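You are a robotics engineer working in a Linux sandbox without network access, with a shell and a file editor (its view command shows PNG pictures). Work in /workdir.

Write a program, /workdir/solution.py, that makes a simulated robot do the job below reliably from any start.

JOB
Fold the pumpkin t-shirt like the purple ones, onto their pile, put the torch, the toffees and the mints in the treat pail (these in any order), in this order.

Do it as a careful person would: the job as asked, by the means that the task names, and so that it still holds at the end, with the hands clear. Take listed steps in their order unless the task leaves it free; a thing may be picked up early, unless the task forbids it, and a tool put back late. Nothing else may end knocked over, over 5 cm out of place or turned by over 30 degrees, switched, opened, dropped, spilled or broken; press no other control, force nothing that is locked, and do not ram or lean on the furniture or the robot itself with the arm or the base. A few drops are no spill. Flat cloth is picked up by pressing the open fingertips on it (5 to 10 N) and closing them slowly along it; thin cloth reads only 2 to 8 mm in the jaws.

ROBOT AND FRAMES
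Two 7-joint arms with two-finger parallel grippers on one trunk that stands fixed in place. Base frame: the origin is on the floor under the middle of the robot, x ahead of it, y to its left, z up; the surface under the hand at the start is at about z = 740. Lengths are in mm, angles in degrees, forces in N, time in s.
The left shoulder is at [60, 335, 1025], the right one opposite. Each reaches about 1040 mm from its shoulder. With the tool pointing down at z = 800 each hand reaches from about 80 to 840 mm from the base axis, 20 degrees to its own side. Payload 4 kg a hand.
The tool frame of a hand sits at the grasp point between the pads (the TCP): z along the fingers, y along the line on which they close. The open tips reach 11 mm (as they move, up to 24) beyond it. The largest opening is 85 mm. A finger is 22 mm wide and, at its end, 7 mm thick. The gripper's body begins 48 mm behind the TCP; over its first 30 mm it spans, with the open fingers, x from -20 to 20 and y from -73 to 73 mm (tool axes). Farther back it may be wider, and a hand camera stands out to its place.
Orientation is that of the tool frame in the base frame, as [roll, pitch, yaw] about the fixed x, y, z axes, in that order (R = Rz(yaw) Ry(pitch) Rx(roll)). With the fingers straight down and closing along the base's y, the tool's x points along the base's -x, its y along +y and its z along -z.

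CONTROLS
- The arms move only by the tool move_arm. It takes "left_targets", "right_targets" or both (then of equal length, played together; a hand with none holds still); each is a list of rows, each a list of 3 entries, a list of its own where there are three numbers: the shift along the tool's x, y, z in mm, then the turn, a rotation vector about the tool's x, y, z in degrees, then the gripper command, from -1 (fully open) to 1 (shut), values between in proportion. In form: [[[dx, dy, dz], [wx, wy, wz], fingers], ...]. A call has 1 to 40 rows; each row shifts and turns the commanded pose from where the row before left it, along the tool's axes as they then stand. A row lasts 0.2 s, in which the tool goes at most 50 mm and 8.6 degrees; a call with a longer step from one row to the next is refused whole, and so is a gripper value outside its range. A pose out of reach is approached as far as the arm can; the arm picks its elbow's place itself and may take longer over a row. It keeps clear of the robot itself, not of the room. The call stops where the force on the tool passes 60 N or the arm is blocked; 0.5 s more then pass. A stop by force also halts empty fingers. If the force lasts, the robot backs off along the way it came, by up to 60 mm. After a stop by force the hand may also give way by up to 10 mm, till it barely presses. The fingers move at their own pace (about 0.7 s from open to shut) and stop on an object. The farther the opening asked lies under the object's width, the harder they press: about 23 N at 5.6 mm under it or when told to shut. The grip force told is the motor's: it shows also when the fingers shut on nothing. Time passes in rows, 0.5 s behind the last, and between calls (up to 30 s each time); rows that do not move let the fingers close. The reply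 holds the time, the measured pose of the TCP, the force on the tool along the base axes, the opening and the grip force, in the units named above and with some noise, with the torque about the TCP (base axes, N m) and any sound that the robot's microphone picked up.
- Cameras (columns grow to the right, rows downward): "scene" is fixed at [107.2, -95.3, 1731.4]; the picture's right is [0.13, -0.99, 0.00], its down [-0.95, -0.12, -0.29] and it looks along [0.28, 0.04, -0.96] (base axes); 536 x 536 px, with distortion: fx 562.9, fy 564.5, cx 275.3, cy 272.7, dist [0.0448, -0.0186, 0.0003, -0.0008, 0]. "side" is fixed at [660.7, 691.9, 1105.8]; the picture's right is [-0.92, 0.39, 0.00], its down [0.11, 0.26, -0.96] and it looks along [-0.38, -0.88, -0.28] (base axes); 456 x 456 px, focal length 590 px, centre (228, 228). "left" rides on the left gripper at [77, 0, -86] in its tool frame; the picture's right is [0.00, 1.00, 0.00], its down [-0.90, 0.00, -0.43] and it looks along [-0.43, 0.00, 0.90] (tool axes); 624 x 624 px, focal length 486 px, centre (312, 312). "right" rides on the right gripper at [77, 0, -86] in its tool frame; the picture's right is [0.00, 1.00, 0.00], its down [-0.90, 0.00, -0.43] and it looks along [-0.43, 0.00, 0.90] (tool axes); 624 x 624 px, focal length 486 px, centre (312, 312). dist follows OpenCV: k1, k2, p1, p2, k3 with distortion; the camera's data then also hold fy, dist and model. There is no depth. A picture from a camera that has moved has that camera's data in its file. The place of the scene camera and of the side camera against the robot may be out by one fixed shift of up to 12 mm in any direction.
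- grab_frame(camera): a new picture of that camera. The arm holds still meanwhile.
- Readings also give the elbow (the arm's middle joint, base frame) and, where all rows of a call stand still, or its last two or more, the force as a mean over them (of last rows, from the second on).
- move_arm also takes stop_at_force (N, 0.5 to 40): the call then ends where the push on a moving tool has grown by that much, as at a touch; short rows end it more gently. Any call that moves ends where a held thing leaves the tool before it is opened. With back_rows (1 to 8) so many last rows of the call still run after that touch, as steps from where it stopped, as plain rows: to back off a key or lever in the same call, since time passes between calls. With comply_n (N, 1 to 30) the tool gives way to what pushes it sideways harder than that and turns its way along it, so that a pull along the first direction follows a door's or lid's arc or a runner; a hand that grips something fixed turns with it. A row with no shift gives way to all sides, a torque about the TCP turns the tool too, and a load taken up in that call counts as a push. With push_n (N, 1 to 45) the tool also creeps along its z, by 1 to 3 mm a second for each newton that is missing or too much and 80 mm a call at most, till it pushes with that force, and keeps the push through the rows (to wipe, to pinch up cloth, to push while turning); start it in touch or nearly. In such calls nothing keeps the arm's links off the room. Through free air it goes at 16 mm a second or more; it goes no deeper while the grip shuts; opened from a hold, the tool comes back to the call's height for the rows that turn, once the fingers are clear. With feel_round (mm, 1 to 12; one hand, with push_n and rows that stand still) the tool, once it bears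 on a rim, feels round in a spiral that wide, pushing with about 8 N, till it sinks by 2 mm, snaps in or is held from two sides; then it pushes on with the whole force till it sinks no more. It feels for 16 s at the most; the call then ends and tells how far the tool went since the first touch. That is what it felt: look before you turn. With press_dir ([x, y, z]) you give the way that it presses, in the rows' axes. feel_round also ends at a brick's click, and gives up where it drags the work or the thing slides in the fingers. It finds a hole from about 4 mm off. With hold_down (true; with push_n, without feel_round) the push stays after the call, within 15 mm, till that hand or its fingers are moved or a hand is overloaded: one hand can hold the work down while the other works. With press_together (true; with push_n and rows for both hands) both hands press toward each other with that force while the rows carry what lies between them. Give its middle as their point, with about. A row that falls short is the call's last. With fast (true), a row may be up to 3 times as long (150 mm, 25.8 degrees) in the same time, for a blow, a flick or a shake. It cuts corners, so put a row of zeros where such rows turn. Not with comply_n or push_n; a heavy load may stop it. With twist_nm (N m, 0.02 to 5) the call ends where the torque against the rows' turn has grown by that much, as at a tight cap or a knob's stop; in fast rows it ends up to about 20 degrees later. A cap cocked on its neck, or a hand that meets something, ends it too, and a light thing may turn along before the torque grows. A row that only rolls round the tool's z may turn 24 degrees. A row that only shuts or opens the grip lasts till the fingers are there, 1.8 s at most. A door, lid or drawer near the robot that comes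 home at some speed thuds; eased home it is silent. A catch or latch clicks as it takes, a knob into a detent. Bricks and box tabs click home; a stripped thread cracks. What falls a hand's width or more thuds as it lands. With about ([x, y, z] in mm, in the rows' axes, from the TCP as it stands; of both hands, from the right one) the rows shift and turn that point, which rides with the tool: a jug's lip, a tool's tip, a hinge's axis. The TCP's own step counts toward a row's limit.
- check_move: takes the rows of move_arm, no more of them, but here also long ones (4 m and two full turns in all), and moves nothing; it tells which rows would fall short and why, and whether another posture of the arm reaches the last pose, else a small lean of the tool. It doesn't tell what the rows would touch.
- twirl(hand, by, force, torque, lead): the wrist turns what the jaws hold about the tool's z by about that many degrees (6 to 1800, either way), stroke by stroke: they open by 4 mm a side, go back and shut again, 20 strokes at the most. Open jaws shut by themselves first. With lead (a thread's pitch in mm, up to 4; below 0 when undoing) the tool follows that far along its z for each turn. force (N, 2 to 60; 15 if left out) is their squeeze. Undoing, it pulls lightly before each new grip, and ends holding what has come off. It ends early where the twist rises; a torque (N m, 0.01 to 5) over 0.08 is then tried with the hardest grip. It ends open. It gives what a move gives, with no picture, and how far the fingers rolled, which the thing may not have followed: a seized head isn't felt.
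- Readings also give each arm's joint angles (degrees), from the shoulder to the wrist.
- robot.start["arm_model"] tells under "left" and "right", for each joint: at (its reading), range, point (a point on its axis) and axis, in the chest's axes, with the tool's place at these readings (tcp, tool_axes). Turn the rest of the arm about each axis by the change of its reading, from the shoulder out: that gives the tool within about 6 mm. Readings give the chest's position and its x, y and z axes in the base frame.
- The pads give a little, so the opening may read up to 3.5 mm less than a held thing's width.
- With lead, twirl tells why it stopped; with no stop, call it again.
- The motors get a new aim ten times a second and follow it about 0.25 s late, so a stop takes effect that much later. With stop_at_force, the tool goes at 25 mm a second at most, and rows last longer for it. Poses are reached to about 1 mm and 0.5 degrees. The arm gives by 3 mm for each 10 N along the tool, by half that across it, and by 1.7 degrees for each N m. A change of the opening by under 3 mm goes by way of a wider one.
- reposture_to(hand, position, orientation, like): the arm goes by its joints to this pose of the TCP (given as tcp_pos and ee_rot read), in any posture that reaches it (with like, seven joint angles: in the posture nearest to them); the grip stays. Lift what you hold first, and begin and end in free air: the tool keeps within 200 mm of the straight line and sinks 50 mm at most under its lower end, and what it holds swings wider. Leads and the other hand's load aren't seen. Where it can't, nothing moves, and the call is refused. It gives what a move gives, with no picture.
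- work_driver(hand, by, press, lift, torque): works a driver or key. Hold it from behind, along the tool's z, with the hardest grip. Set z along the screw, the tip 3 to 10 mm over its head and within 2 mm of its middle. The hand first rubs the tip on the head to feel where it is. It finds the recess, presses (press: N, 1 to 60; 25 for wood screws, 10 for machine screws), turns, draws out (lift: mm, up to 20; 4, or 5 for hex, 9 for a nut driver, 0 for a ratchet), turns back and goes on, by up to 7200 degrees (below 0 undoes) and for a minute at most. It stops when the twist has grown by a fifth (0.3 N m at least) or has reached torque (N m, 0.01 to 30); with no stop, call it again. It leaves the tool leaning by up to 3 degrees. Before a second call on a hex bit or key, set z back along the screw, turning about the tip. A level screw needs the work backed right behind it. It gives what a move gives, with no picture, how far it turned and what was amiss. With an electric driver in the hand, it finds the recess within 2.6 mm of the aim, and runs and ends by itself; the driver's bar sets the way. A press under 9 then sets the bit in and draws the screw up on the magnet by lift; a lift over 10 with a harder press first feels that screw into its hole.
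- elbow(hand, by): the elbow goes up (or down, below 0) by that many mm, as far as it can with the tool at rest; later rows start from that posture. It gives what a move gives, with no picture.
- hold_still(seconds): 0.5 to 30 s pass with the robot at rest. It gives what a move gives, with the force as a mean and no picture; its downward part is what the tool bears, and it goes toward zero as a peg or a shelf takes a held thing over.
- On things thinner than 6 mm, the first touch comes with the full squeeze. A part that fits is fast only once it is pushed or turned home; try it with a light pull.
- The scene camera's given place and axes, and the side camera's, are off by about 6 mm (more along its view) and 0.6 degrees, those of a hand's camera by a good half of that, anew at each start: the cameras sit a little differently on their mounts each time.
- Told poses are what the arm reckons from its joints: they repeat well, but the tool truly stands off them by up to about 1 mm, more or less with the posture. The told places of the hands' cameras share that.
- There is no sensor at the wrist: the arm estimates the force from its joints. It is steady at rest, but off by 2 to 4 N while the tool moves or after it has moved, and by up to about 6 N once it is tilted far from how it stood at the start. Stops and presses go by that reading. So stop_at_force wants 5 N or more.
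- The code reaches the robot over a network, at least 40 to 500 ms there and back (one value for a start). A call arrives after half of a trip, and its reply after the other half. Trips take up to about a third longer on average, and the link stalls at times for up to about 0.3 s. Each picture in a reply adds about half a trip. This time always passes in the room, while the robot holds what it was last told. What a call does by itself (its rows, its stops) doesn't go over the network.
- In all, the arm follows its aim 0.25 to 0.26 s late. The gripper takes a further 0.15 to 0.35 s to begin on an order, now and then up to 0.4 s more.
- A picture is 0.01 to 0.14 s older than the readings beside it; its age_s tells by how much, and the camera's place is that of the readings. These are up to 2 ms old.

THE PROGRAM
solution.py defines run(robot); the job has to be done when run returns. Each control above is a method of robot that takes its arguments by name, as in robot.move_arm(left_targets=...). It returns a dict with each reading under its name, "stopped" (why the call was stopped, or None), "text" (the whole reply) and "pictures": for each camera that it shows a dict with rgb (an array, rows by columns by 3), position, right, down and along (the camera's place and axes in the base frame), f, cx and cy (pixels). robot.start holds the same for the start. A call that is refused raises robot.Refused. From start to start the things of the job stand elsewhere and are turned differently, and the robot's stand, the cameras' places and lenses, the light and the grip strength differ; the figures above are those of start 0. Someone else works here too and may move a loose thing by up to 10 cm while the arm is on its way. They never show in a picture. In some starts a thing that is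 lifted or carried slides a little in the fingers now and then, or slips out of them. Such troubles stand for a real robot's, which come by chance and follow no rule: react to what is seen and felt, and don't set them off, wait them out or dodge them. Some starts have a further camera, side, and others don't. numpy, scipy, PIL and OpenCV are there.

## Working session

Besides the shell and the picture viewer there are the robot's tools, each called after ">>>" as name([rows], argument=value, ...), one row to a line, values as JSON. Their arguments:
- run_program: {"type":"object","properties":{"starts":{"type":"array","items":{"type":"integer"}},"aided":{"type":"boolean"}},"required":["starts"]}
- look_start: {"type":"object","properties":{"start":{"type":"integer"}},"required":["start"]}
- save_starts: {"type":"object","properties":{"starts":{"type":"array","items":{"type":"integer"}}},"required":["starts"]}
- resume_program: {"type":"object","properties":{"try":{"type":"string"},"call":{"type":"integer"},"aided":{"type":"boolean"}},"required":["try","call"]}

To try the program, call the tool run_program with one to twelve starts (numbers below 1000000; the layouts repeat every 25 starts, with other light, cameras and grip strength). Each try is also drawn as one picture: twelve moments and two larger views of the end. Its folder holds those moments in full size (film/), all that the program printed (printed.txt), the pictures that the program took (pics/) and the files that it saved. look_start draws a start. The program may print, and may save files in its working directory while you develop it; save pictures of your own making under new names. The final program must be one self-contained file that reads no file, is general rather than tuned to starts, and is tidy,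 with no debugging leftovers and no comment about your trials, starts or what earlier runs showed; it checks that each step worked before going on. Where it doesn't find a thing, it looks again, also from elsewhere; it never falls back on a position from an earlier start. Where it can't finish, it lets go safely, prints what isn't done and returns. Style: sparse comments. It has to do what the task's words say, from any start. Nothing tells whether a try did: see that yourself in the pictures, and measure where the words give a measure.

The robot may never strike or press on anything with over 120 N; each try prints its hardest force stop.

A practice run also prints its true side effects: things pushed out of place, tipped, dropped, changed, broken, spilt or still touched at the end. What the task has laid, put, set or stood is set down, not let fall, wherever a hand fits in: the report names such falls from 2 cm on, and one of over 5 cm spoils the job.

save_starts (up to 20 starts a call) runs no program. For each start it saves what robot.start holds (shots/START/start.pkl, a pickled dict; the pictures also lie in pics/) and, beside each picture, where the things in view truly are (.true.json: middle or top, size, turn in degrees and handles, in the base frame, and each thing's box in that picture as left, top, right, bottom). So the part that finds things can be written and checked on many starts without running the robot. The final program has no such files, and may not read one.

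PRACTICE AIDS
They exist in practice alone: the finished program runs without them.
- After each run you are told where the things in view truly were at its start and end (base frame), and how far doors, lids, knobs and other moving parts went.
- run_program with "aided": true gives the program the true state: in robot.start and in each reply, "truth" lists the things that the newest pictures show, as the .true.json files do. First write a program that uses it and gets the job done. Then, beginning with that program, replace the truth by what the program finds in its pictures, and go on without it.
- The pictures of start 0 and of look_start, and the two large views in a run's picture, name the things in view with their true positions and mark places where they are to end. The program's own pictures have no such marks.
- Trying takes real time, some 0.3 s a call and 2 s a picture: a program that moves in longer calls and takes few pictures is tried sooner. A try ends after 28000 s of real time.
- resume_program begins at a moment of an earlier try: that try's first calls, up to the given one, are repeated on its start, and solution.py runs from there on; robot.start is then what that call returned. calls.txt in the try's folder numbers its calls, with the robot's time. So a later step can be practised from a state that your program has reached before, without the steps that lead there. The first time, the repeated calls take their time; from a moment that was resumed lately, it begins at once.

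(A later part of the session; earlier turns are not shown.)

```bash
cd /workdir/dev; cat p2_vision.py
```

```text
# ---------------------------------------------------------------- pictures

def project(pic, points):
    d = np.asarray(points, float) - pic["position"]
    depth = np.maximum(d @ pic["along"], 1e-3)
    x, y = d @ pic["right"] / depth, d @ pic["down"] / depth
    if pic.get("dist") is not None:
        k1, k2, _, _, k3 = pic["dist"]
        r2 = np.minimum(x * x + y * y, 1.0)
        gain = 1 + r2 * (k1 + r2 * (k2 + r2 * k3))
        x, y = x * gain, y * gain
    return np.stack([pic["f"] * x + pic["cx"], pic.get("fy", pic["f"]) * y + pic["cy"]], -1)


def on_level(pic, pixels, z):
    """Where the rays through these pixels meet the level z."""
    pixels = np.asarray(pixels, float).reshape(-1, 1, 2)
    lens = np.array([[pic["f"], 0, pic["cx"]], [0, pic.get("fy", pic["f"]), pic["cy"]], [0, 0, 1]], float)
    dist = pic.get("dist")
    flat = cv2.undistortPoints(pixels, lens, None if dist is None else np.asarray(dist, float))[:, 0]
    rays = flat[:, :1] * pic["right"] + flat[:, 1:] * pic["down"] + pic["along"]
    return (pic["position"] + rays * ((z - pic["position"][2]) / np.minimum(rays[:, 2:], -1e-3)))[:, :2]


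# An open fingertip in its hand's camera: its edges in pixels from its inner corner, and that corner in mm.
FINGER_EDGES = np.array([((-28, -0.5), (-5, -0.5)), ((1.5, 8), (9.5, 50)), ((6, 78), (-6, 108))])
FINGER_CORNER = np.array([42.6, 19.4, 116.5])


def fingertips(pic):
    """A list with the pixels of the two fingertips' corners, empty unless both are plain to see."""
    rgb = cv2.GaussianBlur(np.sqrt(pic["rgb"].astype(np.float32)), (0, 0), 1.0)
    found = []
    for side in (-1, 1):
        edges = FINGER_EDGES * [-side, 1]
        points = np.vstack([np.linspace(a, b, 10) for a, b in edges])
        across = np.repeat([unit(heading(b - a) + 90) for a, b in edges], 10, axis=0)
        usual = vec(pic["cx"], pic["cy"]) + FINGER_CORNER[:2] * [side, 1] * pic["f"] / FINGER_CORNER[2]
        corners = usual + np.mgrid[-36:36:0.5, -36:36:0.5].reshape(2, -1).T
        inner, outer = (cv2.remap(rgb, (corners[:, None] + points + k * across).astype(np.float32), None, cv2.INTER_LINEAR)
                        for k in (1.5, -1.5))
        contrast = np.sqrt(np.linalg.norm(inner - outer, axis=-1)).mean(1)
        if contrast.max() < 1.5:
            return []
        found.append(corners[contrast.argmax()])
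    return [found] if abs(found[0][1] - found[1][1]) < 7 else []


def remounted(pic, tips):
    """Corrects a hand camera's place by where it sees its own fingertips."""
    c, s = unit(heading(tips[1] - tips[0]))
    right, down = c * pic["right"] - s * pic["down"], s * pic["right"] + c * pic["down"]
    u, v = tips.mean(0) - (pic["cx"], pic["cy"])
    seen = (u * right + v * down + pic["f"] * pic["along"]) * 2 * FINGER_CORNER[0] / norm(tips[1] - tips[0])
    usual = FINGER_CORNER[1] * pic["down"] + FINGER_CORNER[2] * pic["along"]
    return {**pic, "right": right, "down": down, "position": pic["position"] + usual - seen}


def morph(mask, operation, size):
    return cv2.morphologyEx(mask.astype(np.uint8), operation, np.ones((size, size), np.uint8)) > 0


def colours(pic):
    """Masks of the picture by colour, judged against the wood so that the light cancels out."""
    if "masks" not in pic:
        rgb = cv2.GaussianBlur(pic["rgb"].astype(np.float32), (0, 0), 0.8)
        red, green, blue = np.moveaxis(np.log(rgb + 4), -1, 0)
        a, b, lit = red - green, green - blue, rgb.max(-1)
        woody = (a > 0.04) & (a < 0.37) & (b > 0.2) & (b < 0.55) & (lit > 70) & (lit < 250)
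        a0, b0, lit0 = (np.median(v[woody]) for v in (a, b, lit)) if woody.mean() > 0.01 else (0.22, 0.36, 190)
        a, b = a - a0, b - b0
        masks = {
            "wood": (a > -0.24) & (a < 0.1) & (abs(b) < 0.2) & (lit > 50),
            "shirt": (a - 0.1 * b > 0.11) & (b > -0.18) & (b > a - 0.4) & (b < a + 0.4) & (lit > 45),
            "print": (lit < 0.68 * lit0) & (a < 0.15) & (b < -0.05) & (b > -0.5),
            "pile": (b < -0.55) & (a > -0.12) & (lit > 35),
            "pail": (a < -0.3) & (b > 0.1) & (lit > 20),
            "torch": (b > 0.5) & (a > -0.24) & (a < 0.15) & (lit > 60),
            "toffees": (a < -0.28) & (b < -0.56) & (lit > 40),
            "mints": (a > 0.17) & (b < a - 0.44) & (b > -0.5) & (b < 0.25) & (lit > 50),
        }
        masks = {name: morph(m, cv2.MORPH_OPEN, 2 if name in ("mints", "toffees") else 3) for name, m in masks.items()}
        glare, _ = ndimage.label((b < -0.2) & (lit > 0.85 * lit0))
        small = np.bincount(glare.ravel()) < 12000
        for name in ("mints", "toffees"):
            touching = np.bincount(glare[morph(masks[name], cv2.MORPH_DILATE, 3)], minlength=len(small)) > 5
            masks[name] |= (small & touching)[glare]
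        pic["masks"] = masks
    return pic["masks"]


def blobs(mask, least=30):
    """The connected patches of a mask, largest first."""
    count, labels, stats, _ = cv2.connectedComponentsWithStats(mask.astype(np.uint8))
    order = sorted(range(1, count), key=lambda i: -stats[i, cv2.CC_STAT_AREA])
    return [labels == i for i in order[:3] if stats[i, cv2.CC_STAT_AREA] >= least]


def contour(mask):
    found, _ = cv2.findContours(mask.astype(np.uint8), cv2.RETR_EXTERNAL, cv2.CHAIN_APPROX_NONE)
    return max(found, key=cv2.contourArea)[:, 0].astype(float)


def from_above(pics, name, centre, z, half=340):
    """A mask laid out on the level z at 1 mm a cell; of two pictures, each gives its own side."""
    x, y = np.meshgrid(centre[0] + np.arange(-half, half), centre[1] + np.arange(-half, half))
    grid = np.stack([x, y, np.full_like(x, z)], -1)
    layers = [cv2.remap(colours(pic)[name].astype(np.float32), project(pic, grid).astype(np.float32), None,
                        cv2.INTER_LINEAR) > 0.5 for pic in pics]
    return np.where(y > centre[1], layers[0], layers[-1])


Cloth = namedtuple("Cloth", "outline area printed")


def cloth_in(pics, centre, z, half=340):
    """The shirt's outline and area, and how much of its print shows."""
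    orange, dark = (from_above(pics, name, centre, z, half) for name in ("shirt", "print"))
    patches = blobs(morph(orange, cv2.MORPH_CLOSE, 5), 4000)
    if not patches:
        return None
    shirt = ndimage.binary_fill_holes(patches[0] | (dark & morph(patches[0], cv2.MORPH_CLOSE, 45)))
    shirt = blobs(morph(shirt, cv2.MORPH_OPEN, 3))[0]
    return Cloth(contour(shirt) + centre[:2] - half, shirt.sum(), (dark & morph(shirt, cv2.MORPH_ERODE, 9)).sum())


def rings(*parts):
    return np.array([vec(r * unit(a), z) for r, z in parts for a in range(0, 360, 10)])


def rolled(points, radius):
    """A round shape laid on its side, with its axis along x."""
    return points[:, ::-1] + (-points[:, 2].max() / 2, 0, radius)


def brick(*size):
    return np.array(list(itertools.product((-0.5, 0.5), (-0.5, 0.5), (0, 1)))) * size


# A grip: the width between the pads, the fingertips' height, the hand's yaw on the thing (None: any), its place along it.
Grip = namedtuple("Grip", "width z yaw along", defaults=(None, 0.0))
Shape = namedtuple("Shape", "points grips turns", defaults=((), (0,)))
PAIL_FLOOR, PAIL_RIM, PAIL_RADIUS, PILE_HEIGHT = 4.0, 100.0, 75.0, 42.0
TIN, TORCH, HALF_TURN = rings((24, 0), (24, 30)), rings((20, 0), (20, 22), (14.5, 85)), (0, 45, 90, 135)
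SHAPES = {
    "toffees": [Shape(TIN, [Grip(48, 9)]), Shape(rolled(TIN, 24), [Grip(30, 18, 90)], HALF_TURN)],
    "mints": [Shape(brick(55, 36, 24), [Grip(36, 7, 0), Grip(55, 7, 90)], HALF_TURN),
              Shape(brick(55, 24, 36), [Grip(24, 12, 0), Grip(55, 12, 90)], HALF_TURN),
              Shape(brick(36, 24, 55), [Grip(24, 30, 0), Grip(36, 30, 90)], HALF_TURN)],
    "torch": [Shape(TORCH, [Grip(29, 64)]), Shape(rolled(TORCH, 20), [Grip(40, 8, 0, -33)], range(0, 360, 60))],
    "pail": [Shape(rings((65, 0), (PAIL_RADIUS, PAIL_RIM)))],
    "pile": [Shape(brick(222, 184, 38))],
}
WAYS = np.array([unit(a) for a in range(0, 360, 15)])


class Thing(namedtuple("Thing", "place turn shape trust")):
    """trust: 0 for a glimpse, 1 from a fixed camera, 2 from a hand's."""

    @property
    def radius(self):
        return np.linalg.norm(self.shape.points[:, :2], axis=1).max()

    @property
    def height(self):
        return self.shape.points[:, 2].max()


def find(pic, name):
    """Fits the thing's shapes to those parts of its silhouette that stand free."""
    masks = colours(pic)
    ground = np.pad(np.any([m for key, m in masks.items() if key != "print"], 0), 8)
    for patch in blobs(morph(masks[name], cv2.MORPH_CLOSE, 9)):
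        edge = contour(patch)
        usual = SHAPES[name][0]
        middle = on_level(pic, edge.mean(0), TABLE + usual.points[:, 2].mean())[0]
        scale = norm(pic["position"] - vec(middle, TABLE)) / pic["f"]
        share = patch.sum() * scale ** 2 / np.prod(np.ptp(usual.points[:, :2], axis=0))
        if not (0.2 < share < 6 and 150 < middle[0] < 1200):
            continue
        extent = edge @ WAYS.T
        u, v = np.round(edge[extent.argmax(0)] + 6 * WAYS).astype(int).T + 8
        free = ground[v, u]
        if free.sum() < 10:
            return Thing(middle, 0.0, usual, 0)

        def misfit(q, shape):
            points = Rot.from_euler("z", q[2], degrees=True).apply(shape.points) + vec(q[:2], TABLE)
            gaps = (project(pic, points) @ WAYS.T).max(0) - extent.max(0) - q[3]
            return vec(gaps[free], q[3] - 1.0)

        shapes = SHAPES[name] if pic["hand"] and free.sum() >= 18 and scale < 0.9 else [usual]
        fits = [(optimize.least_squares(misfit, vec(middle, turn, 1), loss="soft_l1", args=(shape,), max_nfev=25), shape)
                for shape in shapes for turn in shape.turns]
        best, shape = min(fits, key=lambda f: f[0].cost * (1 if f[1] is usual else 2.5))
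        sound = np.percentile(abs(best.fun), 80) * scale < (9.0 if name == "pile" else 3.5)
        return Thing(best.x[:2] if sound else middle, best.x[2], shape, sound * (1 + pic["hand"]))
    return None


def rim_in(pic, guess):
    """The middle of the pail from the part of its rim that a camera right over it sees."""
    masks = colours(pic)
    green = morph(masks["pail"], cv2.MORPH_CLOSE, 7)
    v, u = np.nonzero(green & ~morph(green, cv2.MORPH_ERODE, 3) & morph(masks["wood"], cv2.MORPH_DILATE, 11))
    if len(u) < 200:
        return None
    edge = on_level(pic, np.c_[u, v], TABLE + PAIL_RIM - 1)
    fit = optimize.least_squares(lambda c: np.linalg.norm(edge - c, axis=1) - PAIL_RADIUS, guess, loss="cauchy", f_scale=2.0)
    on_rim = edge[abs(fit.fun) < 2.5] - fit.x
    return fit.x if len(on_rim) > 0.5 * len(edge) and norm(on_rim.mean(0)) < 0.93 * PAIL_RADIUS else None
```

```bash
cd /workdir/dev; cat p4_shirt.py
```

```text
# ---------------------------------------------------------------- the shirt's outline

# A flat shirt: how far its top edge lies behind the collar's peaks, by distance from its middle.
TOP_EDGE = ([0, 25, 42, 52, 68, 90, 130], [13, 11, 4, -1, 13, 24, 41])
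SHOULDER_SEAM, CLOTH = 128.0, TABLE + 2.0
Box = namedtuple("Box", "frame length width fill")


def cuff_of(outline):
    """A frame on the heap's clearest cuff, a straight stretch between two sharp corners, and how clear it is."""
    found = []
    for angle in range(0, 360, 2):
        frame = Frame(outline[0], angle)
        o = frame.local(outline)
        edge, band = (o[o[:, 1] < o[:, 1].min() + depth, 0] for depth in (8, 24))
        length = 2 * len(np.unique(edge // 2))
        found.append((min(length, 90) - 2 * (np.ptp(band) - length), Frame(frame.world(edge.min(), o[:, 1].min() + 2), angle)))
    return max(found, key=lambda f: f[0])


def edge_at(o, across, toward):
    """The outline's point at this second coordinate, on the edge that faces `toward`."""
    return furthest(o[abs(o[:, 1] - across) < 2.5], toward)


def collar_of(outline, guess):
    """A frame at the collar with its first axis toward the hem, and how badly the top edge fits a flat shirt's."""
    o = guess.local(outline)
    across = np.arange(-180, 181)
    depth = np.array([o[abs(o[:, 1] - t) < 1.5, 0].min(initial=500.0) for t in across])
    fits = []
    for middle in range(-60, 61):
        near = abs(across - middle) <= 120
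        t = across[near] - middle
        rest = depth[near] - np.interp(abs(t), *TOP_EDGE)
        slope, offset = np.polyfit(t, rest, 1)
        frame = Frame(guess.world(offset, middle), guess.angle - math.degrees(math.atan(slope)))
        fits.append((float(np.std(rest - slope * t)), frame))
    return min(fits, key=lambda f: f[0])[::-1]


def flat_frame(outline, angle=0.0):
    """The frame of a spread shirt whose hem lies toward `angle`, from its sides and hem, and the misfit of its top."""
    frame = Frame(outline.mean(0), angle)
    for _ in range(3):
        o = frame.local(outline)
        end = o[:, 0].max()
        sides = [[furthest(o[abs(o[:, 0] - s) < 2], side * 90) for s in np.arange(end - 150, end - 45, 5)] for side in (1, -1)]
        slope, offset = np.polyfit(*np.mean(sides, 0).T, 1)
        frame = Frame(frame.world(0, offset), frame.angle + math.degrees(math.atan(slope)))
    collar, misfit = collar_of(outline, frame)
    hem = np.mean([furthest(outline, frame.angle + side * 45) for side in (1, -1)], 0)
    top = collar.origin if misfit < 5.0 else frame.world(frame.local(outline)[:, 0].min(), 0)
    return Frame(top, heading(hem - top)), misfit


def box_of(outline):
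    middle, size, angle = cv2.minAreaRect(outline.astype(np.float32))
    frame = Frame(vec(middle), wrap(angle, 90))
    return Box(frame, *np.ptp(frame.local(outline), axis=0), cv2.contourArea(outline.astype(np.float32)) / np.prod(size))


# ---------------------------------------------------------------- folding

def pinch_pose(hand, point, yaw, tilt=0.0, z=CLOTH):
    """A pose that puts both fingertips on the point: it leans only across the closing line."""
    for turn in (0, 12, -12, 24, -24, 36, -36):
        try:
            return within_reach(hand, pose(vec(point, z), yaw + turn, unit(yaw + turn) * tilt), yaw + turn, 55.0)
        except Failed:
            continue
    raise Failed(f"the {hand} hand cannot reach the shirt")


class Shirt:
    """Spreads the shirt face down with its collar at `area`, folds it and lays it on the pile."""

    def __init__(self, room, area):
        self.room, self.body = room, room.body
        self.x, self.y = area

    def look(self, z=CLOTH):
        body, centre = self.body, vec(self.x + 220, self.y)
        body.rise(HANDS, OVERHEAD)
        for height in (480, 560):
            body.travel({h: look_pose(h, centre + (0, SIDE[h] * 110), height, -SIDE[h] * 90) for h in HANDS})
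            cloth = cloth_in([body.picture(h) for h in HANDS], centre, z)
            if cloth:
                return cloth
        raise Failed("the shirt is not in view")

    def look_at(self, place, z, yaw=None):
        self.room.use("right")
        self.body.rise(["right"], OVERHEAD)
        self.body.travel({"right": look_pose("right", place, 430, yaw, above=5)})
        return cloth_in([self.body.picture("right")], place, z, 260)

    def pinch(self, at, opening, in_turn=False):
        """Presses the open fingertips on the cloth at these poses and shuts them along it."""
        body = self.body
        hover = {h: within_reach(h, p.but(tip=vec(p.tip[:2], OVERHEAD), gap=opening)) for h, p in at.items()}
        for goals in [{h: p} for h, p in hover.items()] if in_turn else [hover]:
            body.travel(goals)
        empty = list(at)
        for deeper in (0.0, 1.5, 3.0):
            def pressed(gap):
                corners = {h: 7 * unit(norm(at[h].lean))[1] + 4 * (1 - unit(norm(at[h].lean))[0]) for h in empty}
                return {h: at[h].but(gap=gap).moved(0, 0, corners[h] - 4.6 - deeper + tip_reach(gap) - TIP) for h in empty}
            wide = opening + 6 * deeper
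            over, near = ({h: at[h].but(gap=wide).moved(0, 0, z) for h in empty} for z in (30 if deeper else 60, 8))
            if body.move(over, near, {**pressed(wide), "rows": 2}, pressed(0.0), pressed(0.0)):
                empty = [h for h in empty if not self.holds(h)]
            if not empty:
                return True
            body.open(empty, wide)
        self.release(list(at), opening)
        return False

    def holds(self, hand):
        return 1.2 < self.body.gap(hand) < 25.0

    def release(self, hands, gap, back=0.0):
        body = self.body
        body.open(hands, gap)
        away = {h: body.aim[h].but(tip=body.aim[h].tip - back * body.aim[h].axis()) for h in hands}
        body.move(away, {h: within_reach(h, p.moved(0, 0, 80)) for h, p in away.items()})

    def unfurl(self):
        """Takes the heap by its two sleeves, and draws it out over the table with the shoulders ahead."""
        room, body = self.room, self.body
        for _ in range(4):
            cloth = self.look_at(room.heap, CLOTH + 1) if room.heap is not None else None
            if not cloth:
                room.survey()
                continue
            before, room.heap = room.heap, (cloth.outline.min(0) + cloth.outline.max(0)) / 2
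            if norm(room.heap - before) < 60:
                break
        else:
            raise Failed("the shirt cannot be found")
        _, cuff = cuff_of(cloth.outline)
        inward = cuff.angle + 90
        grips = [(cuff.world(21, 14), inward, 20.0, CLOTH + 0.5),
                 (furthest(cloth.outline, inward + 5) + 7 * unit(inward + 135), inward + 45, 0.0, CLOTH)]
        grips.sort(key=lambda grip: grip[0][1])
        at = {h: pinch_pose(h, point, wrap(yaw, 180), tilt, z) for h, (point, yaw, tilt, z) in zip(HANDS[::-1], grips)}
        if not self.pinch(at, 40.0, in_turn=True):
            return

        def both(ahead, half, z, lean):
            x = max(self.x - 20.0, 325.0) + ahead
            return {h: within_reach(h, pose((x, self.y + SIDE[h] * half, TABLE + z), 0, (lean, 0))) for h in HANDS}
        body.move({h: within_reach(h, p.moved(0, 0, 80)) for h, p in at.items()}, both(145, 205, 350, 30), both(65, 195, 330, 30),
                  both(345, 195, 100, 20), both(245, 195, 10, 10), step=45.0)
        self.release(HANDS, 30.0)
        room.heap = None

    def lay(self, collar, outline, yaw=80, half=127):
        """Hangs the shirt from its shoulders, and lays it out toward the robot with its front down."""
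        o = collar.local(outline)
        spots = sorted((collar.world(edge_at(o, side * SHOULDER_SEAM, 180) + (6, 0)) for side in (1, -1)), key=lambda p: -p[1])
        at = {h: pinch_pose(h, p, -SIDE[h] * 75, 25.0, CLOTH + 0.5) for h, p in zip(HANDS, spots)}
        if not self.pinch(at, 35.0):
            return

        def both(ahead, z, lean):
            return {h: within_reach(h, pose((self.x + ahead, self.y + SIDE[h] * half, TABLE + z), -SIDE[h] * (yaw if z > 100 else 90),
                                            (lean, -SIDE[h] * 20)), 0) for h in HANDS}
        far = min(543.0, 950.0 - self.x)
        self.body.move({h: within_reach(h, p.moved(0, 0, 80)) for h, p in at.items()}, both(far, 420, 40))
        self.body.move(both(far - 30, 390, 38), both(far - 350, 60, 5), both(58, 12, 0), step=45.0)
        self.release(HANDS, 30.0)

    def lay_by_hem(self, frame, outline, slide):
        o = frame.local(outline)
        spots = [frame.world(edge_at(o, furthest(o, side * 45)[1] - side * 16, 0) - (6, 0)) for side in (1, -1)]
        spots.sort(key=lambda p: -p[1])
        at = {h: pinch_pose(h, p, -SIDE[h] * 85, 25.0, CLOTH + 0.5) for h, p in zip(HANDS, spots)}
        if not self.pinch(at, 35.0):
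            return
        half = norm(spots[0] - spots[1]) / 2

        def both(ahead, z, lean):
            return {h: within_reach(h, pose((self.x + ahead, self.y + SIDE[h] * half, TABLE + z), -SIDE[h] * 85,
                                            (lean, -SIDE[h] * 20)), 0) for h in HANDS}
        self.body.move({h: within_reach(h, p.moved(0, 0, 80)) for h, p in at.items()}, both(100, 465, 20), both(-slide, 465, 20))
        self.body.move(both(5 - slide, 430, 20), both(365 - slide, 65, 5), both(436, 12, 0), step=45.0)
        self.release(HANDS, 30.0)

    def fold_side(self, frame, outline, side, hem_half=100.0, top_half=122.0):
        """One hand takes the hem's corner and the other the sleeve; both swing over the crease."""
        o = frame.local(outline)
        own, other = HANDS[::side]
        out = frame.angle + side * 90
        spots = {own: edge_at(o, furthest(o, side * 45)[1] - side * 19, 0) - (5, 0),
                 other: furthest(o[o[:, 0] < 200], side * 112) - (0, side * 4)}
        at = {own: pinch_pose(own, frame.world(spots[own]), frame.angle, 15.0),
              other: pinch_pose(other, frame.world(spots[other]), out, 25.0)}
        if not self.pinch(at, 30.0, in_turn=True):
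            return False
        legs = []
        for angle in range(30, 181, 30):
            legs.append({})
            for hand, half in ((own, hem_half), (other, top_half)):
                flap = abs(spots[hand][1]) - 4 - half
                c, s = flap * unit(angle)
                tip = vec(frame.world(spots[hand][0], side * (half + c)), CLOTH + 2 + 0.6 * s + 14 * min(angle / 90, 1))
                lean = at[hand].lean + (unit(out) * (45 if hand == other else 30) - at[hand].lean) * angle / 180
                legs[-1][hand] = within_reach(hand, at[hand].but(tip=tip, lean=lean))
        self.body.move(*legs, step=30.0)
        self.release(HANDS, 28.0, back=25.0)
        return True

    def fold_hem(self, frame, outline, short=12.0):
        """Swings the hem over onto the shoulders."""
        o = frame.local(outline)
        end = np.median([edge_at(o, t, 0)[0] for t in range(-60, 61, 20)])
        top, hem = ([furthest(o[(o[:, 0] > a) & (o[:, 0] < b)], side * 90)[1] for side in (1, -1)] for a, b in ((45, 110), (end - 50, end)))
        shift, crease = np.mean(top) - np.mean(hem), end / 2
        spots = {h: edge_at(o, t - SIDE[h] * 20, 0) - (7, 0) for h, t in zip(HANDS, hem)}
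        at = {h: pinch_pose(h, frame.world(p), frame.angle - SIDE[h] * 85, 27.0, CLOTH + 1.5) for h, p in spots.items()}
        if not self.pinch(at, 35.0):
            return False
        legs = []
        for angle in (20, 45, 70, 95, 120, 145, 165, 180):
            legs.append({})
            for hand, (along, across) in spots.items():
                c, s = (along - crease) * unit(angle)
                tip = vec(frame.world(crease + c + short * angle / 180, across + shift * angle / 180),
                          CLOTH + 4 + 0.7 * s + 18 * min(angle / 90, 1))
                lean = at[hand].lean + unit(frame.angle) * 25 * angle / 180
                legs[-1][hand] = within_reach(hand, at[hand].but(tip=tip, lean=lean), frame.angle)
        self.body.move(*legs, step=40.0)
        self.release(HANDS, 26.0, back=25.0)
        return True

    def carry(self, box, goal, curl=0.0, slide=0.0, peek=None):
        """Hangs the folded shirt from its crease, and lays it on the pile the other way up, from the far edge on."""
        body, hand, half = self.body, "right", box.length / 2
        self.room.use(hand)
        at = pinch_pose(hand, box.frame.world(half - 12, 0), box.frame.angle - 90, 0.0, TABLE + 5)
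        if not self.pinch({hand: at}, 55.0):
            return False

        def over(frame, along, z, lean):
            return {hand: within_reach(hand, pose(vec(frame.world(along, 0), z), frame.angle - 90, unit(frame.angle) * lean), frame.angle)}
        top = TABLE + PILE_HEIGHT
        body.move({hand: within_reach(hand, at.moved(-28 * unit(box.frame.angle), 105))}, over(box.frame, 40 - half, top + 250, -curl), step=35.0)
        peek and peek()
        body.move(over(goal, half + 15 + slide, top + 250, -curl), step=35.0)
        peek and peek()
        body.move(over(goal, half + 5 + slide, top + 2 * half - 20, -curl), over(goal, 68 - half + slide, top + 48, 10), over(goal, 26 - half, top + 15, 20), step=25.0)
        self.release([hand], 45.0, back=25.0)
        return True
```

```bash
cd /workdir/dev; cat p3_room.py; echo ------; cat dbg.py; echo ------; cat e15.py; echo -----; cat e16.py
```

```text
# ---------------------------------------------------------------- treats and pail

TREATS = ("toffees", "mints", "torch")
# Where each treat stands in the pail: its direction, taken from the arm's, and its distance from the middle.
SLOTS = {"toffees": (75.0, 32.0), "mints": (-75.0, 29.0), "torch": (165.0, 37.0)}
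WORK_HALF_WIDTH = 285.0
OVERHEAD, SKIM = TABLE + 170.0, 12.0


class Room:
    """Knows where the things stand, and moves the rigid ones."""

    def __init__(self, body):
        self.body = body
        self.things = {}
        self.heap = self.table = self.pail_home = self.slot_way = None
        self.rests = {h: look_pose(h, (580, SIDE[h] * 640), 560, 0, 3) for h in HANDS}

    def notice(self, pic):
        for name in SHAPES:
            seen, known = find(pic, name), self.things.get(name)
            if seen and (not known or seen.trust >= max(known.trust, 1)):
                self.things[name] = seen
        return pic

    def survey(self):
        body, pics = self.body, []
        self.things = {}
        body.rise(HANDS, OVERHEAD + 60)
        inward = {h: look_pose(h, (560, SIDE[h] * 270), 560, -SIDE[h] * 90, 5) for h in HANDS}
        for hand in HANDS:
            body.settle(hand, inward[hand])
        for views in (inward, self.rests):
            body.travel(views)
            pics += [self.notice(body.picture(hand)) for hand in HANDS]
        wood = [on_level(pic, contour(patch), TABLE) for pic in pics for patch in blobs(colours(pic)["wood"], 40000)[:1]]
        if not wood:
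            raise Failed("the table is not in view")
        self.table = cv2.convexHull(np.vstack(wood).astype(np.float32))
        pics.append(self.notice(body.picture("scene")))
        heaps = [on_level(pic, contour(patch), TABLE + 30) for pic in pics for patch in blobs(colours(pic)["shirt"], 1500)[:1]]
        if heaps:
            widest = max(heaps, key=lambda outline: cv2.contourArea(outline.astype(np.float32)))
            self.heap = (widest.min(0) + widest.max(0)) / 2

    def on_table(self, point):
        """How far the point lies inside the table's edge."""
        return cv2.pointPolygonTest(self.table, (float(point[0]), float(point[1])), True)

    def use(self, hand):
        """Takes the other hand out of the way."""
        for other in HANDS:
            if other != hand and self.body.aim[other].distance(self.rests[other]) > 20:
                self.body.rise([other], OVERHEAD)
                self.body.travel({other: self.rests[other]})

    def hands_for(self, point):
        """Both hands, the one that suits this place first."""
        return HANDS if norm(point - SHOULDER["left"][:2]) < max(715.0, norm(point - SHOULDER["right"][:2])) else HANDS[::-1]

    def locate(self, name, hand=None, yaw=None):
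        """Looks closely at the thing, from another side or all over the table if it must."""
        height = {"pile": 440.0, "pail": 380.0}.get(name, 330.0)
        for turn, higher in ((0, 0), (0, 0), (50, 120), (0, 0), (-50, 60), (0, 0)):
            if name not in self.things:
                self.survey()
                continue
            place = self.things[name].place
            eye = hand or self.hands_for(place)[0]
            self.use(eye)
            self.body.rise([eye], OVERHEAD)
            view = azimuth(eye, place) if yaw is None else yaw
            self.body.travel({eye: look_pose(eye, place, height + higher, view + turn)})
            pic = self.body.picture(eye)
            seen = find(self.notice(pic), name)
            if seen:
                self.things[name] = seen
                if seen.trust and norm(seen.place - place) < 70:
                    return seen
            elif higher:
                del self.things[name]
        raise Failed(f"the {name} cannot be found")

    def obstacles(self, *besides):
        found = [(t.place, t.radius, t.height) for n, t in self.things.items() if n not in besides]
        return found + ([(self.heap, 100.0, 110.0)] if self.heap is not None else [])

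    def clearance(self, p, *besides):
        """How far fingers, held thing, knuckles, wrist and camera stay from other things, up to 15 mm."""
        jaw = p.gap / 2
        parts = np.array([(0, 0, 0, 30), (0, jaw + 2, 0, 12), (0, jaw + 17, -50, 17), (0, 52, -90, 18), (0, 0, -120, 46), (77, 0, -110, 22)])
        places = p.tip + p.rot().apply(np.vstack([parts[:, :3], parts[:, :3] * (1, -1, 1)]))
        sizes = np.tile(parts[:, 3], 2)
        return min([15.0] + [np.where(places[:, 2] - 0.6 * sizes < TABLE + height,
                                      np.linalg.norm(places[:, :2] - place, axis=1) - radius - sizes, 15.0).min()
                             for place, radius, height in self.obstacles(*besides)])

    def route(self, name, hand, start, end):
        """Poses that carry a treat just clear of the table round the other things, or else over them."""
        a, b = start.moved(0, 0, SKIM).but(gap=end.gap), end.moved(0, 0, SKIM)
        least = min(self.clearance(a, name), self.clearance(b, name), 12.0) - 2.0
        corners = [place + (radius + (105 if height > 60 else 60)) * unit(angle)
                   for place, radius, height in self.obstacles(name, "pile") for angle in range(0, 360, 30)]
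        stops = [a, b]
        for corner in corners:
            gone, left = norm(corner - a.tip[:2]), norm(corner - b.tip[:2])
            stop = a.toward(b, gone / (gone + left)).but(tip=vec(corner, a.tip[2]))
            if self.on_table(corner) > 35:
                stops.append(stop)

        def free(p, q):
            between = (p.toward(q, t) for t in np.linspace(0, 1, 3 + int(p.distance(q) / 20))[1:])
            return all(self.clearance(r, name) > least and reaches(hand, r) for r in between)

        queue, reached = [(0.0, 0.0, (0,))], set()
        while queue:
            _, length, path = heapq.heappop(queue)
            if path[-1] in reached or len(path) > 1 and not free(stops[path[-2]], stops[path[-1]]):
                continue
            if path[-1] == 1:
                return [stops[i] for i in path]
            reached.add(path[-1])
            for i in set(range(len(stops))) - reached:
                longer = length + norm(stops[i].tip - stops[path[-1]].tip) + 20
                heapq.heappush(queue, (longer + norm(stops[i].tip - b.tip), longer, path + (i,)))
        return [a.moved(0, 0, PAIL_RIM + 15), b.moved(0, 0, PAIL_RIM + 15), b]

    def grasps(self, name, hand, leans, widest):
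        thing = self.things[name]
        for rank, grip in enumerate(g for g in thing.shape.grips if g.width <= widest):
            spot = thing.place + grip.along * unit(thing.turn)
            way = azimuth(hand, spot)
            turns = range(-105, 106, 15) if grip.yaw is None else [wrap(thing.turn + grip.yaw + k - way) for k in (0, 180)]
            for turn, lean in itertools.product(turns, leans):
                p = pose(vec(spot, TABLE + grip.z), way + turn, unit(way + turn) * lean, min(grip.width + 28.0, OPEN))
                if reaches(hand, p) and reaches(hand, p.moved(0, 0, 60)):
                    yield 15 * rank + 0.1 * abs(turn) + 0.5 * abs(lean) - 4 * self.clearance(p, name), grip, p, lean

    def plan_carry(self, name, hand, goal, yaws, leans, into_pail=False):
        """The best grip and poses for taking a treat and for setting it down the same way up."""
        thing, plans = self.things[name], []
        for cost, grip, take, lean in sorted(self.grasps(name, hand, leans, 50 if into_pail else OPEN), key=lambda g: g[0])[:40]:
            for yaw in yaws:
                spot = Frame(goal, yaw).world(Frame(thing.place, take.yaw).local(take.tip[:2]))
                put = pose(vec(spot, take.tip[2] + PAIL_FLOOR * into_pail), yaw, unit(yaw) * lean, grip.width + 7.0)
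                if reaches(hand, put) and reaches(hand, put.moved(0, 0, 60)):
                    room = 0 if into_pail else self.clearance(put, name)
                    plans.append((cost + 0.1 * abs(yaw - take.yaw) - 4 * room, hand, grip, take, put))
        return min(plans, key=lambda plan: plan[0])[1:] if plans else None

    def still_there(self, name, hand, p):
        """Brings the open hand over its grasp and takes a last look."""
        thing = self.things[name]
        self.use(hand)
        self.body.travel({hand: within_reach(hand, p.but(tip=vec(p.tip[:2], max(OVERHEAD, p.tip[2] + 110)), gap=OPEN))})
        seen = find(self.body.picture(hand), name)
        moved = not seen or norm(seen.place - thing.place) > (8.0 if seen.trust else 0.8 * thing.radius + 12.0)
        if moved and seen:
            self.things[name] = seen
        return not moved

    def take(self, name, hand, grip, p):
        body = self.body
        if not self.still_there(name, hand, p):
            return False
        body.move({hand: p.opened(p.gap).moved(0, 0, self.things[name].height - grip.z + 14)})
        if body.move({hand: p.opened(p.gap)}, stop_at_force=12.0):
            body.move({hand: p.opened(grip.width).but(gap=0.0), "rows": 5})
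            if abs(body.gap(hand) - grip.width) < 7.0:
                return True
        self.let_go(hand, p.gap)
        return False

    def let_go(self, hand, gap):
        body = self.body
        wedged = not body.open([hand], gap)
        here = body.aim[hand]
        body.move({hand: here.but(tip=here.tip - 36 * here.axis()), "rows": 2})
        if wedged:
            body.move({hand: body.aim[hand].but(gap=max(gap - 25.0, 0.0)), "rows": 4})
        body.rise([hand], OVERHEAD)

    def lower(self, hand, p):
        """Lowers the held thing until it stands; says how far above the pose that is."""
        for _ in range(2):
            self.body.move({hand: p.but(gap=0.0).moved(0, 0, -2)}, stop_at_force=7.0)
            if self.body.aim[hand].tip[2] < p.tip[2] + 10:
                break
        return self.body.aim[hand].tip[2] - p.tip[2]

    def bring(self, hand, width, *poses):
        """Carries the held treat through these poses; says whether it is still in the fingers."""
        self.body.move(*({hand: within_reach(hand, p.but(gap=0.0))} for p in poses), step=30.0)
        if abs(self.body.gap(hand) - width) < 9.0:
            return True
        self.let_go(hand, width + 7.0)
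        return False

    def shift_treat(self, name, goal):
        for _ in range(5):
            start = self.locate(name).place
            if norm(start - goal) < 15:
                return
            plans = (self.plan_carry(name, hand, goal, azimuth(hand, goal) + np.arange(-105, 106, 15), (0, -12, 12, 24, 34))
                     for hand in self.hands_for(start))
            plan = next(filter(None, plans), None)
            if not plan:
                break
            hand, grip, take, put = plan
            route = self.route(name, hand, take, put)
            if self.take(name, hand, grip, take) and self.bring(hand, grip.width, *route):
                self.lower(hand, put)
                self.let_go(hand, put.gap + 6.0)
                self.things[name] = self.things[name]._replace(place=goal)
                return
        raise Failed(f"the {name} cannot be moved aside")

    def shift_pail(self, goal):
        """Carries the pail by its rim, just clear of the table and without turning it."""
        body, hand = self.body, "left"
        for _ in range(6):
            start = self.locate("pail", hand).place
            if norm(start - goal) < 15:
                return
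            self.clear_way(start, goal)
            way, plans = azimuth(hand, (start + goal) / 2), []
            for turn, side, lean in itertools.product(range(-90, 91, 15), (1, -1), (0, 10, 20, 30, 40)):
                out = unit(way + turn + side * 90)
                ends = [pose(vec(at + 73 * out, TABLE + PAIL_RIM - 28), way + turn, unit(way + turn) * lean - 5.5 * out, 40.0)
                        for at in (start, goal)]
                path = [ends[0].toward(ends[1], t) for t in np.linspace(0, 1, 7)]
                if all(reaches(hand, p.moved(0, 0, z)) for p in path[::3] for z in (0, 40)):
                    plans.append((0.1 * abs(turn) + lean - 4 * min(self.clearance(p, "pail") for p in path), *ends))
            if not plans:
                break
            _, take, put = min(plans, key=lambda plan: plan[0])
            if not self.still_there("pail", hand, take):
                continue
            body.move({hand: take.moved(0, 0, 45)})
            if body.move({hand: take}, stop_at_force=10.0):
                body.move({hand: take.but(gap=0.0), "rows": 5})
                shut = [p.but(gap=0.0).moved(0, 0, z) for p, z in ((take, SKIM), (put, SKIM), (put, 1.0))]
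                if body.gap(hand) > 1.0 and body.move(*({hand: p, "rows": 2} for p in shut), step=25.0):
                    self.things["pail"] = self.things["pail"]._replace(place=goal)
            self.let_go(hand, take.gap)
        raise Failed("the pail cannot be moved")

    def clear_way(self, start, goal):
        for name in TREATS:
            thing = self.things[name]
            if norm(thing.place - start) > PAIL_RADIUS and off_segment(thing.place, start, goal) < PAIL_RADIUS + thing.radius + 5:
                self.shift_treat(name, self.handy_spot(name, "left", (start, goal)))

    def handy_spot(self, name, hand, strip):
        """A free place off the pail's strip from which this hand can take the treat."""
        wish = SHOULDER[hand][:2] + 540 * unit(azimuth(hand, self.things[name].place))
        spots = [p for p in wish + np.mgrid[-300:301:20, -300:301:20].reshape(2, -1).T
                 if self.on_table(p) > 60 and off_segment(p, *strip) > PAIL_RADIUS + 75
                 and all(norm(p - place) > radius + 85 for place, radius, _ in self.obstacles(name))]
        return min(spots, key=lambda p: norm(p - wish), default=self.things[name].place)

    def free_spots(self, name, limit, taken):
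        """Places for the thing to the left of `limit`, nearest first; `taken` lists strips to keep off."""
        thing = self.things[name]
        grid = np.mgrid[240:860:15, limit + thing.radius + 12:limit + 330:15].reshape(2, -1).T
        spots = [p for p in grid if 370 < norm(p - SHOULDER["left"][:2]) < 800 and self.on_table(p) > min(thing.radius + 15, 78)
                 and all(off_segment(p, a, b) > radius + thing.radius + 42 for a, b, radius in taken)]
        return sorted(spots, key=lambda p: norm(p - thing.place))

    def parking(self, middle):
        """Where to move what stands in the way of folding at y = middle; None if there is no room."""
        limit = max(middle + WORK_HALF_WIDTH, -np.inf if self.heap is None else self.heap[1] + 230)
        in_way = [n for n in TREATS + ("pail",) if self.things[n].place[1] - self.things[n].radius < limit]
        pail = self.things["pail"]
        for goal in self.free_spots("pail", limit, [])[:60:4] if "pail" in in_way else [pail.place]:
            moves = {}
            taken = [(pail.place, goal, pail.radius)] + [(self.things[n].place,) * 2 + (self.things[n].radius,) for n in TREATS]
            for name in sorted(TREATS, key=lambda n: -self.things[n].place[1]):
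                thing = self.things[name]
                if name in in_way or ("pail" in in_way and off_segment(thing.place, pail.place, goal) < 100 + thing.radius):
                    moves[name] = next(iter(self.free_spots(name, limit, taken)), None)
                    if moves[name] is None:
                        break
                    taken.append((moves[name], moves[name], thing.radius))
            else:
                return {**moves, "pail": goal} if "pail" in in_way else moves
        return None

    def work_area(self):
        """The place for the collar: as near the robot's middle as the pile and the need for room allow."""
        for name in SHAPES:
            if name not in self.things or not self.things[name].trust:
                self.locate(name, "right" if name == "pile" else None)
        best, least = None, self.things["pile"].place[1] + 100 + WORK_HALF_WIDTH
        for middle in sorted(np.arange(max(least, -230.0), max(least + 40, 40.0), 25.0), key=abs):
            if best and abs(middle) > best[0]:
                break
            moves = self.parking(middle)
            if moves is not None:
                cost = abs(middle) + 20 * len(moves) + 60 * ("pail" in moves)
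                best = min(best or (cost, middle), (cost, middle))
        if not best:
            raise Failed("there is no room to fold the shirt")
        front = next(x for x in range(150, 600, 2) if self.on_table((x, best[1])) > 0)
        return vec(max(front + 12.0, 325.0), best[1])

    def make_room(self, middle):
        for _ in range(3):
            moves = self.parking(middle)
            if not moves:
                return
            for name, goal in moves.items():
                if name != "pail":
                    self.shift_treat(name, goal)
                    continue
                if self.pail_home is None:
                    self.pail_home = self.locate("pail", "left").place
                self.shift_pail(goal)

    def ready_pail(self):
        """Brings the pail back to its place, or a little nearer if the hands could not fill it there."""
        home = self.locate("pail").place if self.pail_home is None else self.pail_home
        hand = self.hands_for(home)[0]
        goal = home - unit(azimuth(hand, home)) * np.clip(norm(home - SHOULDER[hand][:2]) - 705.0, 0.0, 35.0)
        if self.pail_home is not None or norm(goal - home) > 15:
            self.shift_pail(goal)
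        self.pail_home = None

    def in_pail(self, name, hand):
        """Looks into the pail, and says whether the treat is in it."""
        before = self.things.pop(name)
        pail = self.locate("pail", hand)
        seen = self.things.get(name)
        self.things[name] = seen or before
        return bool(seen) and norm(seen.place - pail.place) < PAIL_RADIUS - 13

    def widest_gap(self, usual, offset):
        """The direction in the pail that the treats in it leave most free."""
        pail = self.things["pail"].place
        inside = [t for n, t in self.things.items() if n in TREATS and norm(t.place - pail) < PAIL_RADIUS]
        if not inside or any(t.trust < 2 for t in inside):
            return usual
        hulls = [cv2.convexHull((t.place + t.shape.points[:, :2] @ Frame(t.place, t.turn).axes()).astype(np.float32)) for t in inside]
        spots = {turn: tuple(pail + offset * unit(self.slot_way + turn)) for turn in range(0, 360, 5)}
        return min(spots, key=lambda turn: max(cv2.pointPolygonTest(hull, spots[turn], True) for hull in hulls))

    def plan_slot(self, name, hand):
        pail = self.things["pail"].place
        turn, offset = SLOTS[name]
        if name != "torch":
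            yaws, leans = [self.slot_way + turn], (20, 26)
        elif self.things[name].height > 70:
            turn = self.widest_gap(turn, offset)
            yaws, leans = self.slot_way + wrap(turn, 180) + np.arange(-20, 21, 20), (0, -12, 12, 22)
        else:
            yaws, leans, offset = [self.slot_way], (0, 12, 22), 0.0
        return self.plan_carry(name, hand, pail + offset * unit(self.slot_way + turn), yaws, leans, True)

    def beside_pail(self, name, hand, take, put):
        """A pose on the table, turned as it has to go in, from which the treat is lifted over the rim."""
        spots = [put.but(tip=vec(self.things["pail"].place + 165 * unit(a), take.tip[2])) for a in range(0, 360, 20)]
        spots = [p for p in spots if reaches(hand, p) and self.on_table(p.tip) > 45]
        return min(spots, key=lambda p: p.distance(take) - 20 * self.clearance(p, name), default=take)

    def lift_in(self, hand, width, beside, put):
        """Lifts the held treat over the rim and sets it down inside, or back where the pail is not found."""
        body, planned, clear = self.body, self.things["pail"].place, PAIL_RIM + 25
        if not self.bring(hand, width, beside.moved(0, 0, clear), put.moved(0, 0, clear)):
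            return
        pail = rim_in(body.picture(hand), planned)
        if pail is not None and norm(pail - planned) < 40:
            put = put.moved(pail - planned, 0)
            if not self.bring(hand, width, put.moved(0, 0, clear), put.moved(0, 0, 45)):
                return
            if self.lower(hand, put) < 40:
                return self.let_go(hand, put.gap)
        if self.bring(hand, width, put.moved(0, 0, clear), beside.moved(0, 0, clear), beside.moved(0, 0, 25)):
            self.lower(hand, beside)
            self.let_go(hand, put.gap + 6.0)

    def put_in_pail(self, name):
        for _ in range(6):
            thing = self.locate(name)
            pail = self.things["pail"].place
            if norm(thing.place - pail) < PAIL_RADIUS - 13:
                return
            hand = self.hands_for(pail)[0]
            if self.slot_way is None:
                self.slot_way = azimuth(hand, pail)
            plan = self.plan_slot(name, hand)
            if not plan:
                self.ready_pail()
                self.shift_treat(name, self.handy_spot(name, hand, (pail, pail)))
                continue
            _, grip, take, put = plan
            beside = self.beside_pail(name, hand, take, put)
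            route = self.route(name, hand, take, beside)
            if not self.take(name, hand, grip, take):
                continue
            if self.bring(hand, grip.width, *route):
                self.lift_in(hand, grip.width, beside, put)
            self.things[name] = thing._replace(place=self.body.aim[hand].tip[:2], trust=0)
            if self.in_pail(name, hand):
                return
        raise Failed(f"the {name} did not get into the pail")

------
import time, pickle, os, re
_LOG = open("log.txt", "w")
def note(*a):
    print(*a, file=_LOG, flush=True)
np.set_printoptions(suppress=True, precision=1, linewidth=220)
START = int(re.search(r"start(\d+)", os.getcwd()).group(1)) if re.search(r"start(\d+)", os.getcwd()) else -1
_T0 = time.time(); _N = [0]
def _wrap_robot(robot):
    class R:
        Refused = robot.Refused
        start = robot.start
        calls = 0
        def __getattr__(self, k):
            def call(**kw):
                R.calls += 1
                try:
                    r = getattr(robot, k)(**kw)
                except robot.Refused as e:
                    note("  REFUSED", k, str(e)[:200]); raise
                if k == "grab_frame": R.truth = r.get("truth")
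                return r
            return call
    return R()
def _who():
    import sys
    f, names = sys._getframe(2), []
    while f and len(names) < 3:
        if f.f_code.co_name[0] not in "_<" and f.f_code.co_name != "run": names.append(f.f_code.co_name)
        f = f.f_back
    return "<".join(names)
def log(b, tag, hands):
    s = b.state
    out = []
    for h in hands:
        m = b.measured(h, b.aim[h])
        out.append(f"{h[0]}:{np.round(m.tip).astype(int).tolist()} y{m.yaw:.0f} l{np.round(m.lean).astype(int).tolist()} F{s[h+'_wrist_force']} g{s[h+'_finger_gap']} j{np.round(s[h+'_joint angles']).astype(int).tolist()}".replace(", ", ","))
    extra = [l for l in s["text"].split("\n") if "out of reach" in l or "stopped" in l or "sound" in l or "clear" in l or "meet" in l]
    note(f"#{b.robot.calls} [{s['clock']:.1f} {time.time()-_T0:.0f}s] {tag}", *out, *["!! " + e[:200] for e in extra], "STOP " + str(s["stopped"])[:150] if s["stopped"] else "")
_init = Body.__init__
def _linit(self, robot): _init(self, _wrap_robot(robot))
Body.__init__ = _linit
_picture = Body.picture
def _saved(self, camera):
    p = _picture(self, camera)
    _N[0] += 1
    with open(f"v{_N[0]:03d}_{camera}.pkl", "wb") as f:
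        pickle.dump({"pic": p, "s": {"truth": self.robot.truth}, "who": _who()}, f)
    note(f"#{self.robot.calls} pic {_N[0]} {camera} {_who()}")
    return p
Body.picture = _saved
_move = Body.move
def _logged(self, *a, **k):
    r = _move(self, *a, **k)
    log(self, _who() + ("" if r else " SHORT"), [h for h in HANDS if any(h in leg for leg in a)])
    return r
Body.move = _logged
_settle = Body.settle
def _lsettle(self, hand, p):
    _settle(self, hand, p)
    log(self, "settle<" + _who(), [hand])
Body.settle = _lsettle
_find = find
def find(pic, name):
    t = _find(pic, name)
    if t and _who().startswith(("locate", "still", "xx")): note("   find", name, t.place, round(t.turn), [s is t.shape for s in SHAPES[name]].index(True), t.trust)
    return t

_rim = rim_in
def rim_in(pic, guess):
    r = _rim(pic, guess); note("   rim", guess, r); return r
------
MODE = "A2"
CASES = {886: ((345, -55), (455, -735)), 896: ((445, -5), (655, -634)), 906: ((345, 58), (555, -335)), 877: ((441, -5), (655, -634)), 925: ((325, 0), (505, -684))}
def tow(sh, box, shift, level, pile=None, peek=None, clear=30.0):
    body, hand = sh.body, "right"
    way = heading(shift)
    d = abs(unit(way - box.frame.angle))
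    reach = min((box.length / 2 - 13) / max(d[0], 1e-3), (box.width / 2 - 13) / max(d[1], 1e-3))
    spot = box.frame.origin + reach * unit(way)
    yaw = azimuth(hand, spot) + wrap(way + 90 - azimuth(hand, spot), 180)
    end = within_reach(hand, pose(vec(spot + shift, TABLE + 30), yaw), yaw)
    at = pinch_pose(hand, spot, yaw, end.lean @ unit(yaw), level + 5)
    note("tow", at, shift)
    if not sh.pinch({hand: at}, 55.0):
        return False
    def go(t, z):
        return {hand: within_reach(hand, at.but(tip=vec(spot + shift * t, z)))}
    L = norm(shift)
    if pile is None:
        body.move(go(15 / L, level + 22), go(1 - 15 / L, level + 22), go(1, level + 12), step=30.0)
    else:
        top = TABLE + PILE_HEIGHT
        body.move(go(15 / L, level + 22), go(1 - 300 / L, level + 22), go(1 - 200 / L, top + 80), step=25.0)
        peek()
        body.move(go(1 - 110 / L, top + 80), step=20.0)
        peek()
        body.move(go(1 - 55 / L, top + 60), step=20.0)
        peek()
        body.move(go(1 - 15 / L, top + 25), go(1, top + 13), step=20.0)
    sh.release([hand], 45.0, back=25.0)
    return True
def run(robot):
    body = Body(robot)
    room = Room(body)
    area, pile = CASES[START]
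    goal = Frame(vec(pile), 0.0)
    sh = Shirt(room, area)
    c = sh.look(CLOTH + 6); box = box_of(c.outline); note("SHIRT", box)
    room.use("right")
    def peek():
        body.travel({"left": within_reach("left", pose((pile[0] + 190, -290, 900), -115, 75 * unit(-105), OPEN), most=89)})
        body.picture("left")
    stage = goal.world(265, 220) if MODE == "A3" else vec(pile[0], box.frame.origin[1])
    tow(sh, box, stage - box.frame.origin, TABLE)
    c = sh.look_at(stage, CLOTH + 8); box = box_of(c.outline); note("SHIRT staged", box, stage)
    tow(sh, box, goal.origin - box.frame.origin, TABLE, goal, peek, 30.0 if MODE == "A3" else 55.0)
    c = sh.look_at(goal.origin, TABLE + PILE_HEIGHT + 15); b2 = box_of(c.outline)
    note(f"SHIRT piled {goal.local(b2.frame.origin)} {b2.frame.angle - goal.angle:.1f} {b2[1:]}")
-----
def describe(tag, c, frame=None):
    if frame is None:
        note("SHIRT", tag, "area", c.area, "printed", c.printed); return
    o = frame.local(c.outline)
    span = [[round(furthest(o[abs(o[:, 0] - s) < 3], k * 90)[1]) for s in (50, 100, 160, 220, 300, 400) if (abs(o[:, 0] - s) < 3).any()] for k in (1, -1)]
    note("SHIRT", tag, "area", c.area, "printed", c.printed, "s", o[:, 0].min().round(), o[:, 0].max().round(), "sides", span)
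def run(robot):
    V = (START // 25) % 6
    body = Body(robot)
    room = Room(body)
    room.survey()
    area = room.work_area()
    room.make_room(area[1])
    sh = Shirt(room, area)
    sh.unfurl()
    c = sh.look(); describe("unfurled", c)
    f, misfit = collar_of(c.outline, Frame(vec(c.outline[:, 0].max(), sh.y), 180.0))
    for k in range(3):
        if V < 4: sh.lay(f, c.outline, *[(105, 127), (125, 127), (105, 119), (125, 119)][V])
        else: sh.lay_by_hem(f, c.outline, [30, 80][V - 4])
        c = sh.look(); f, misfit = flat_frame(c.outline); describe(f"laid V{V} {f} {misfit:.1f}", c, f)
```

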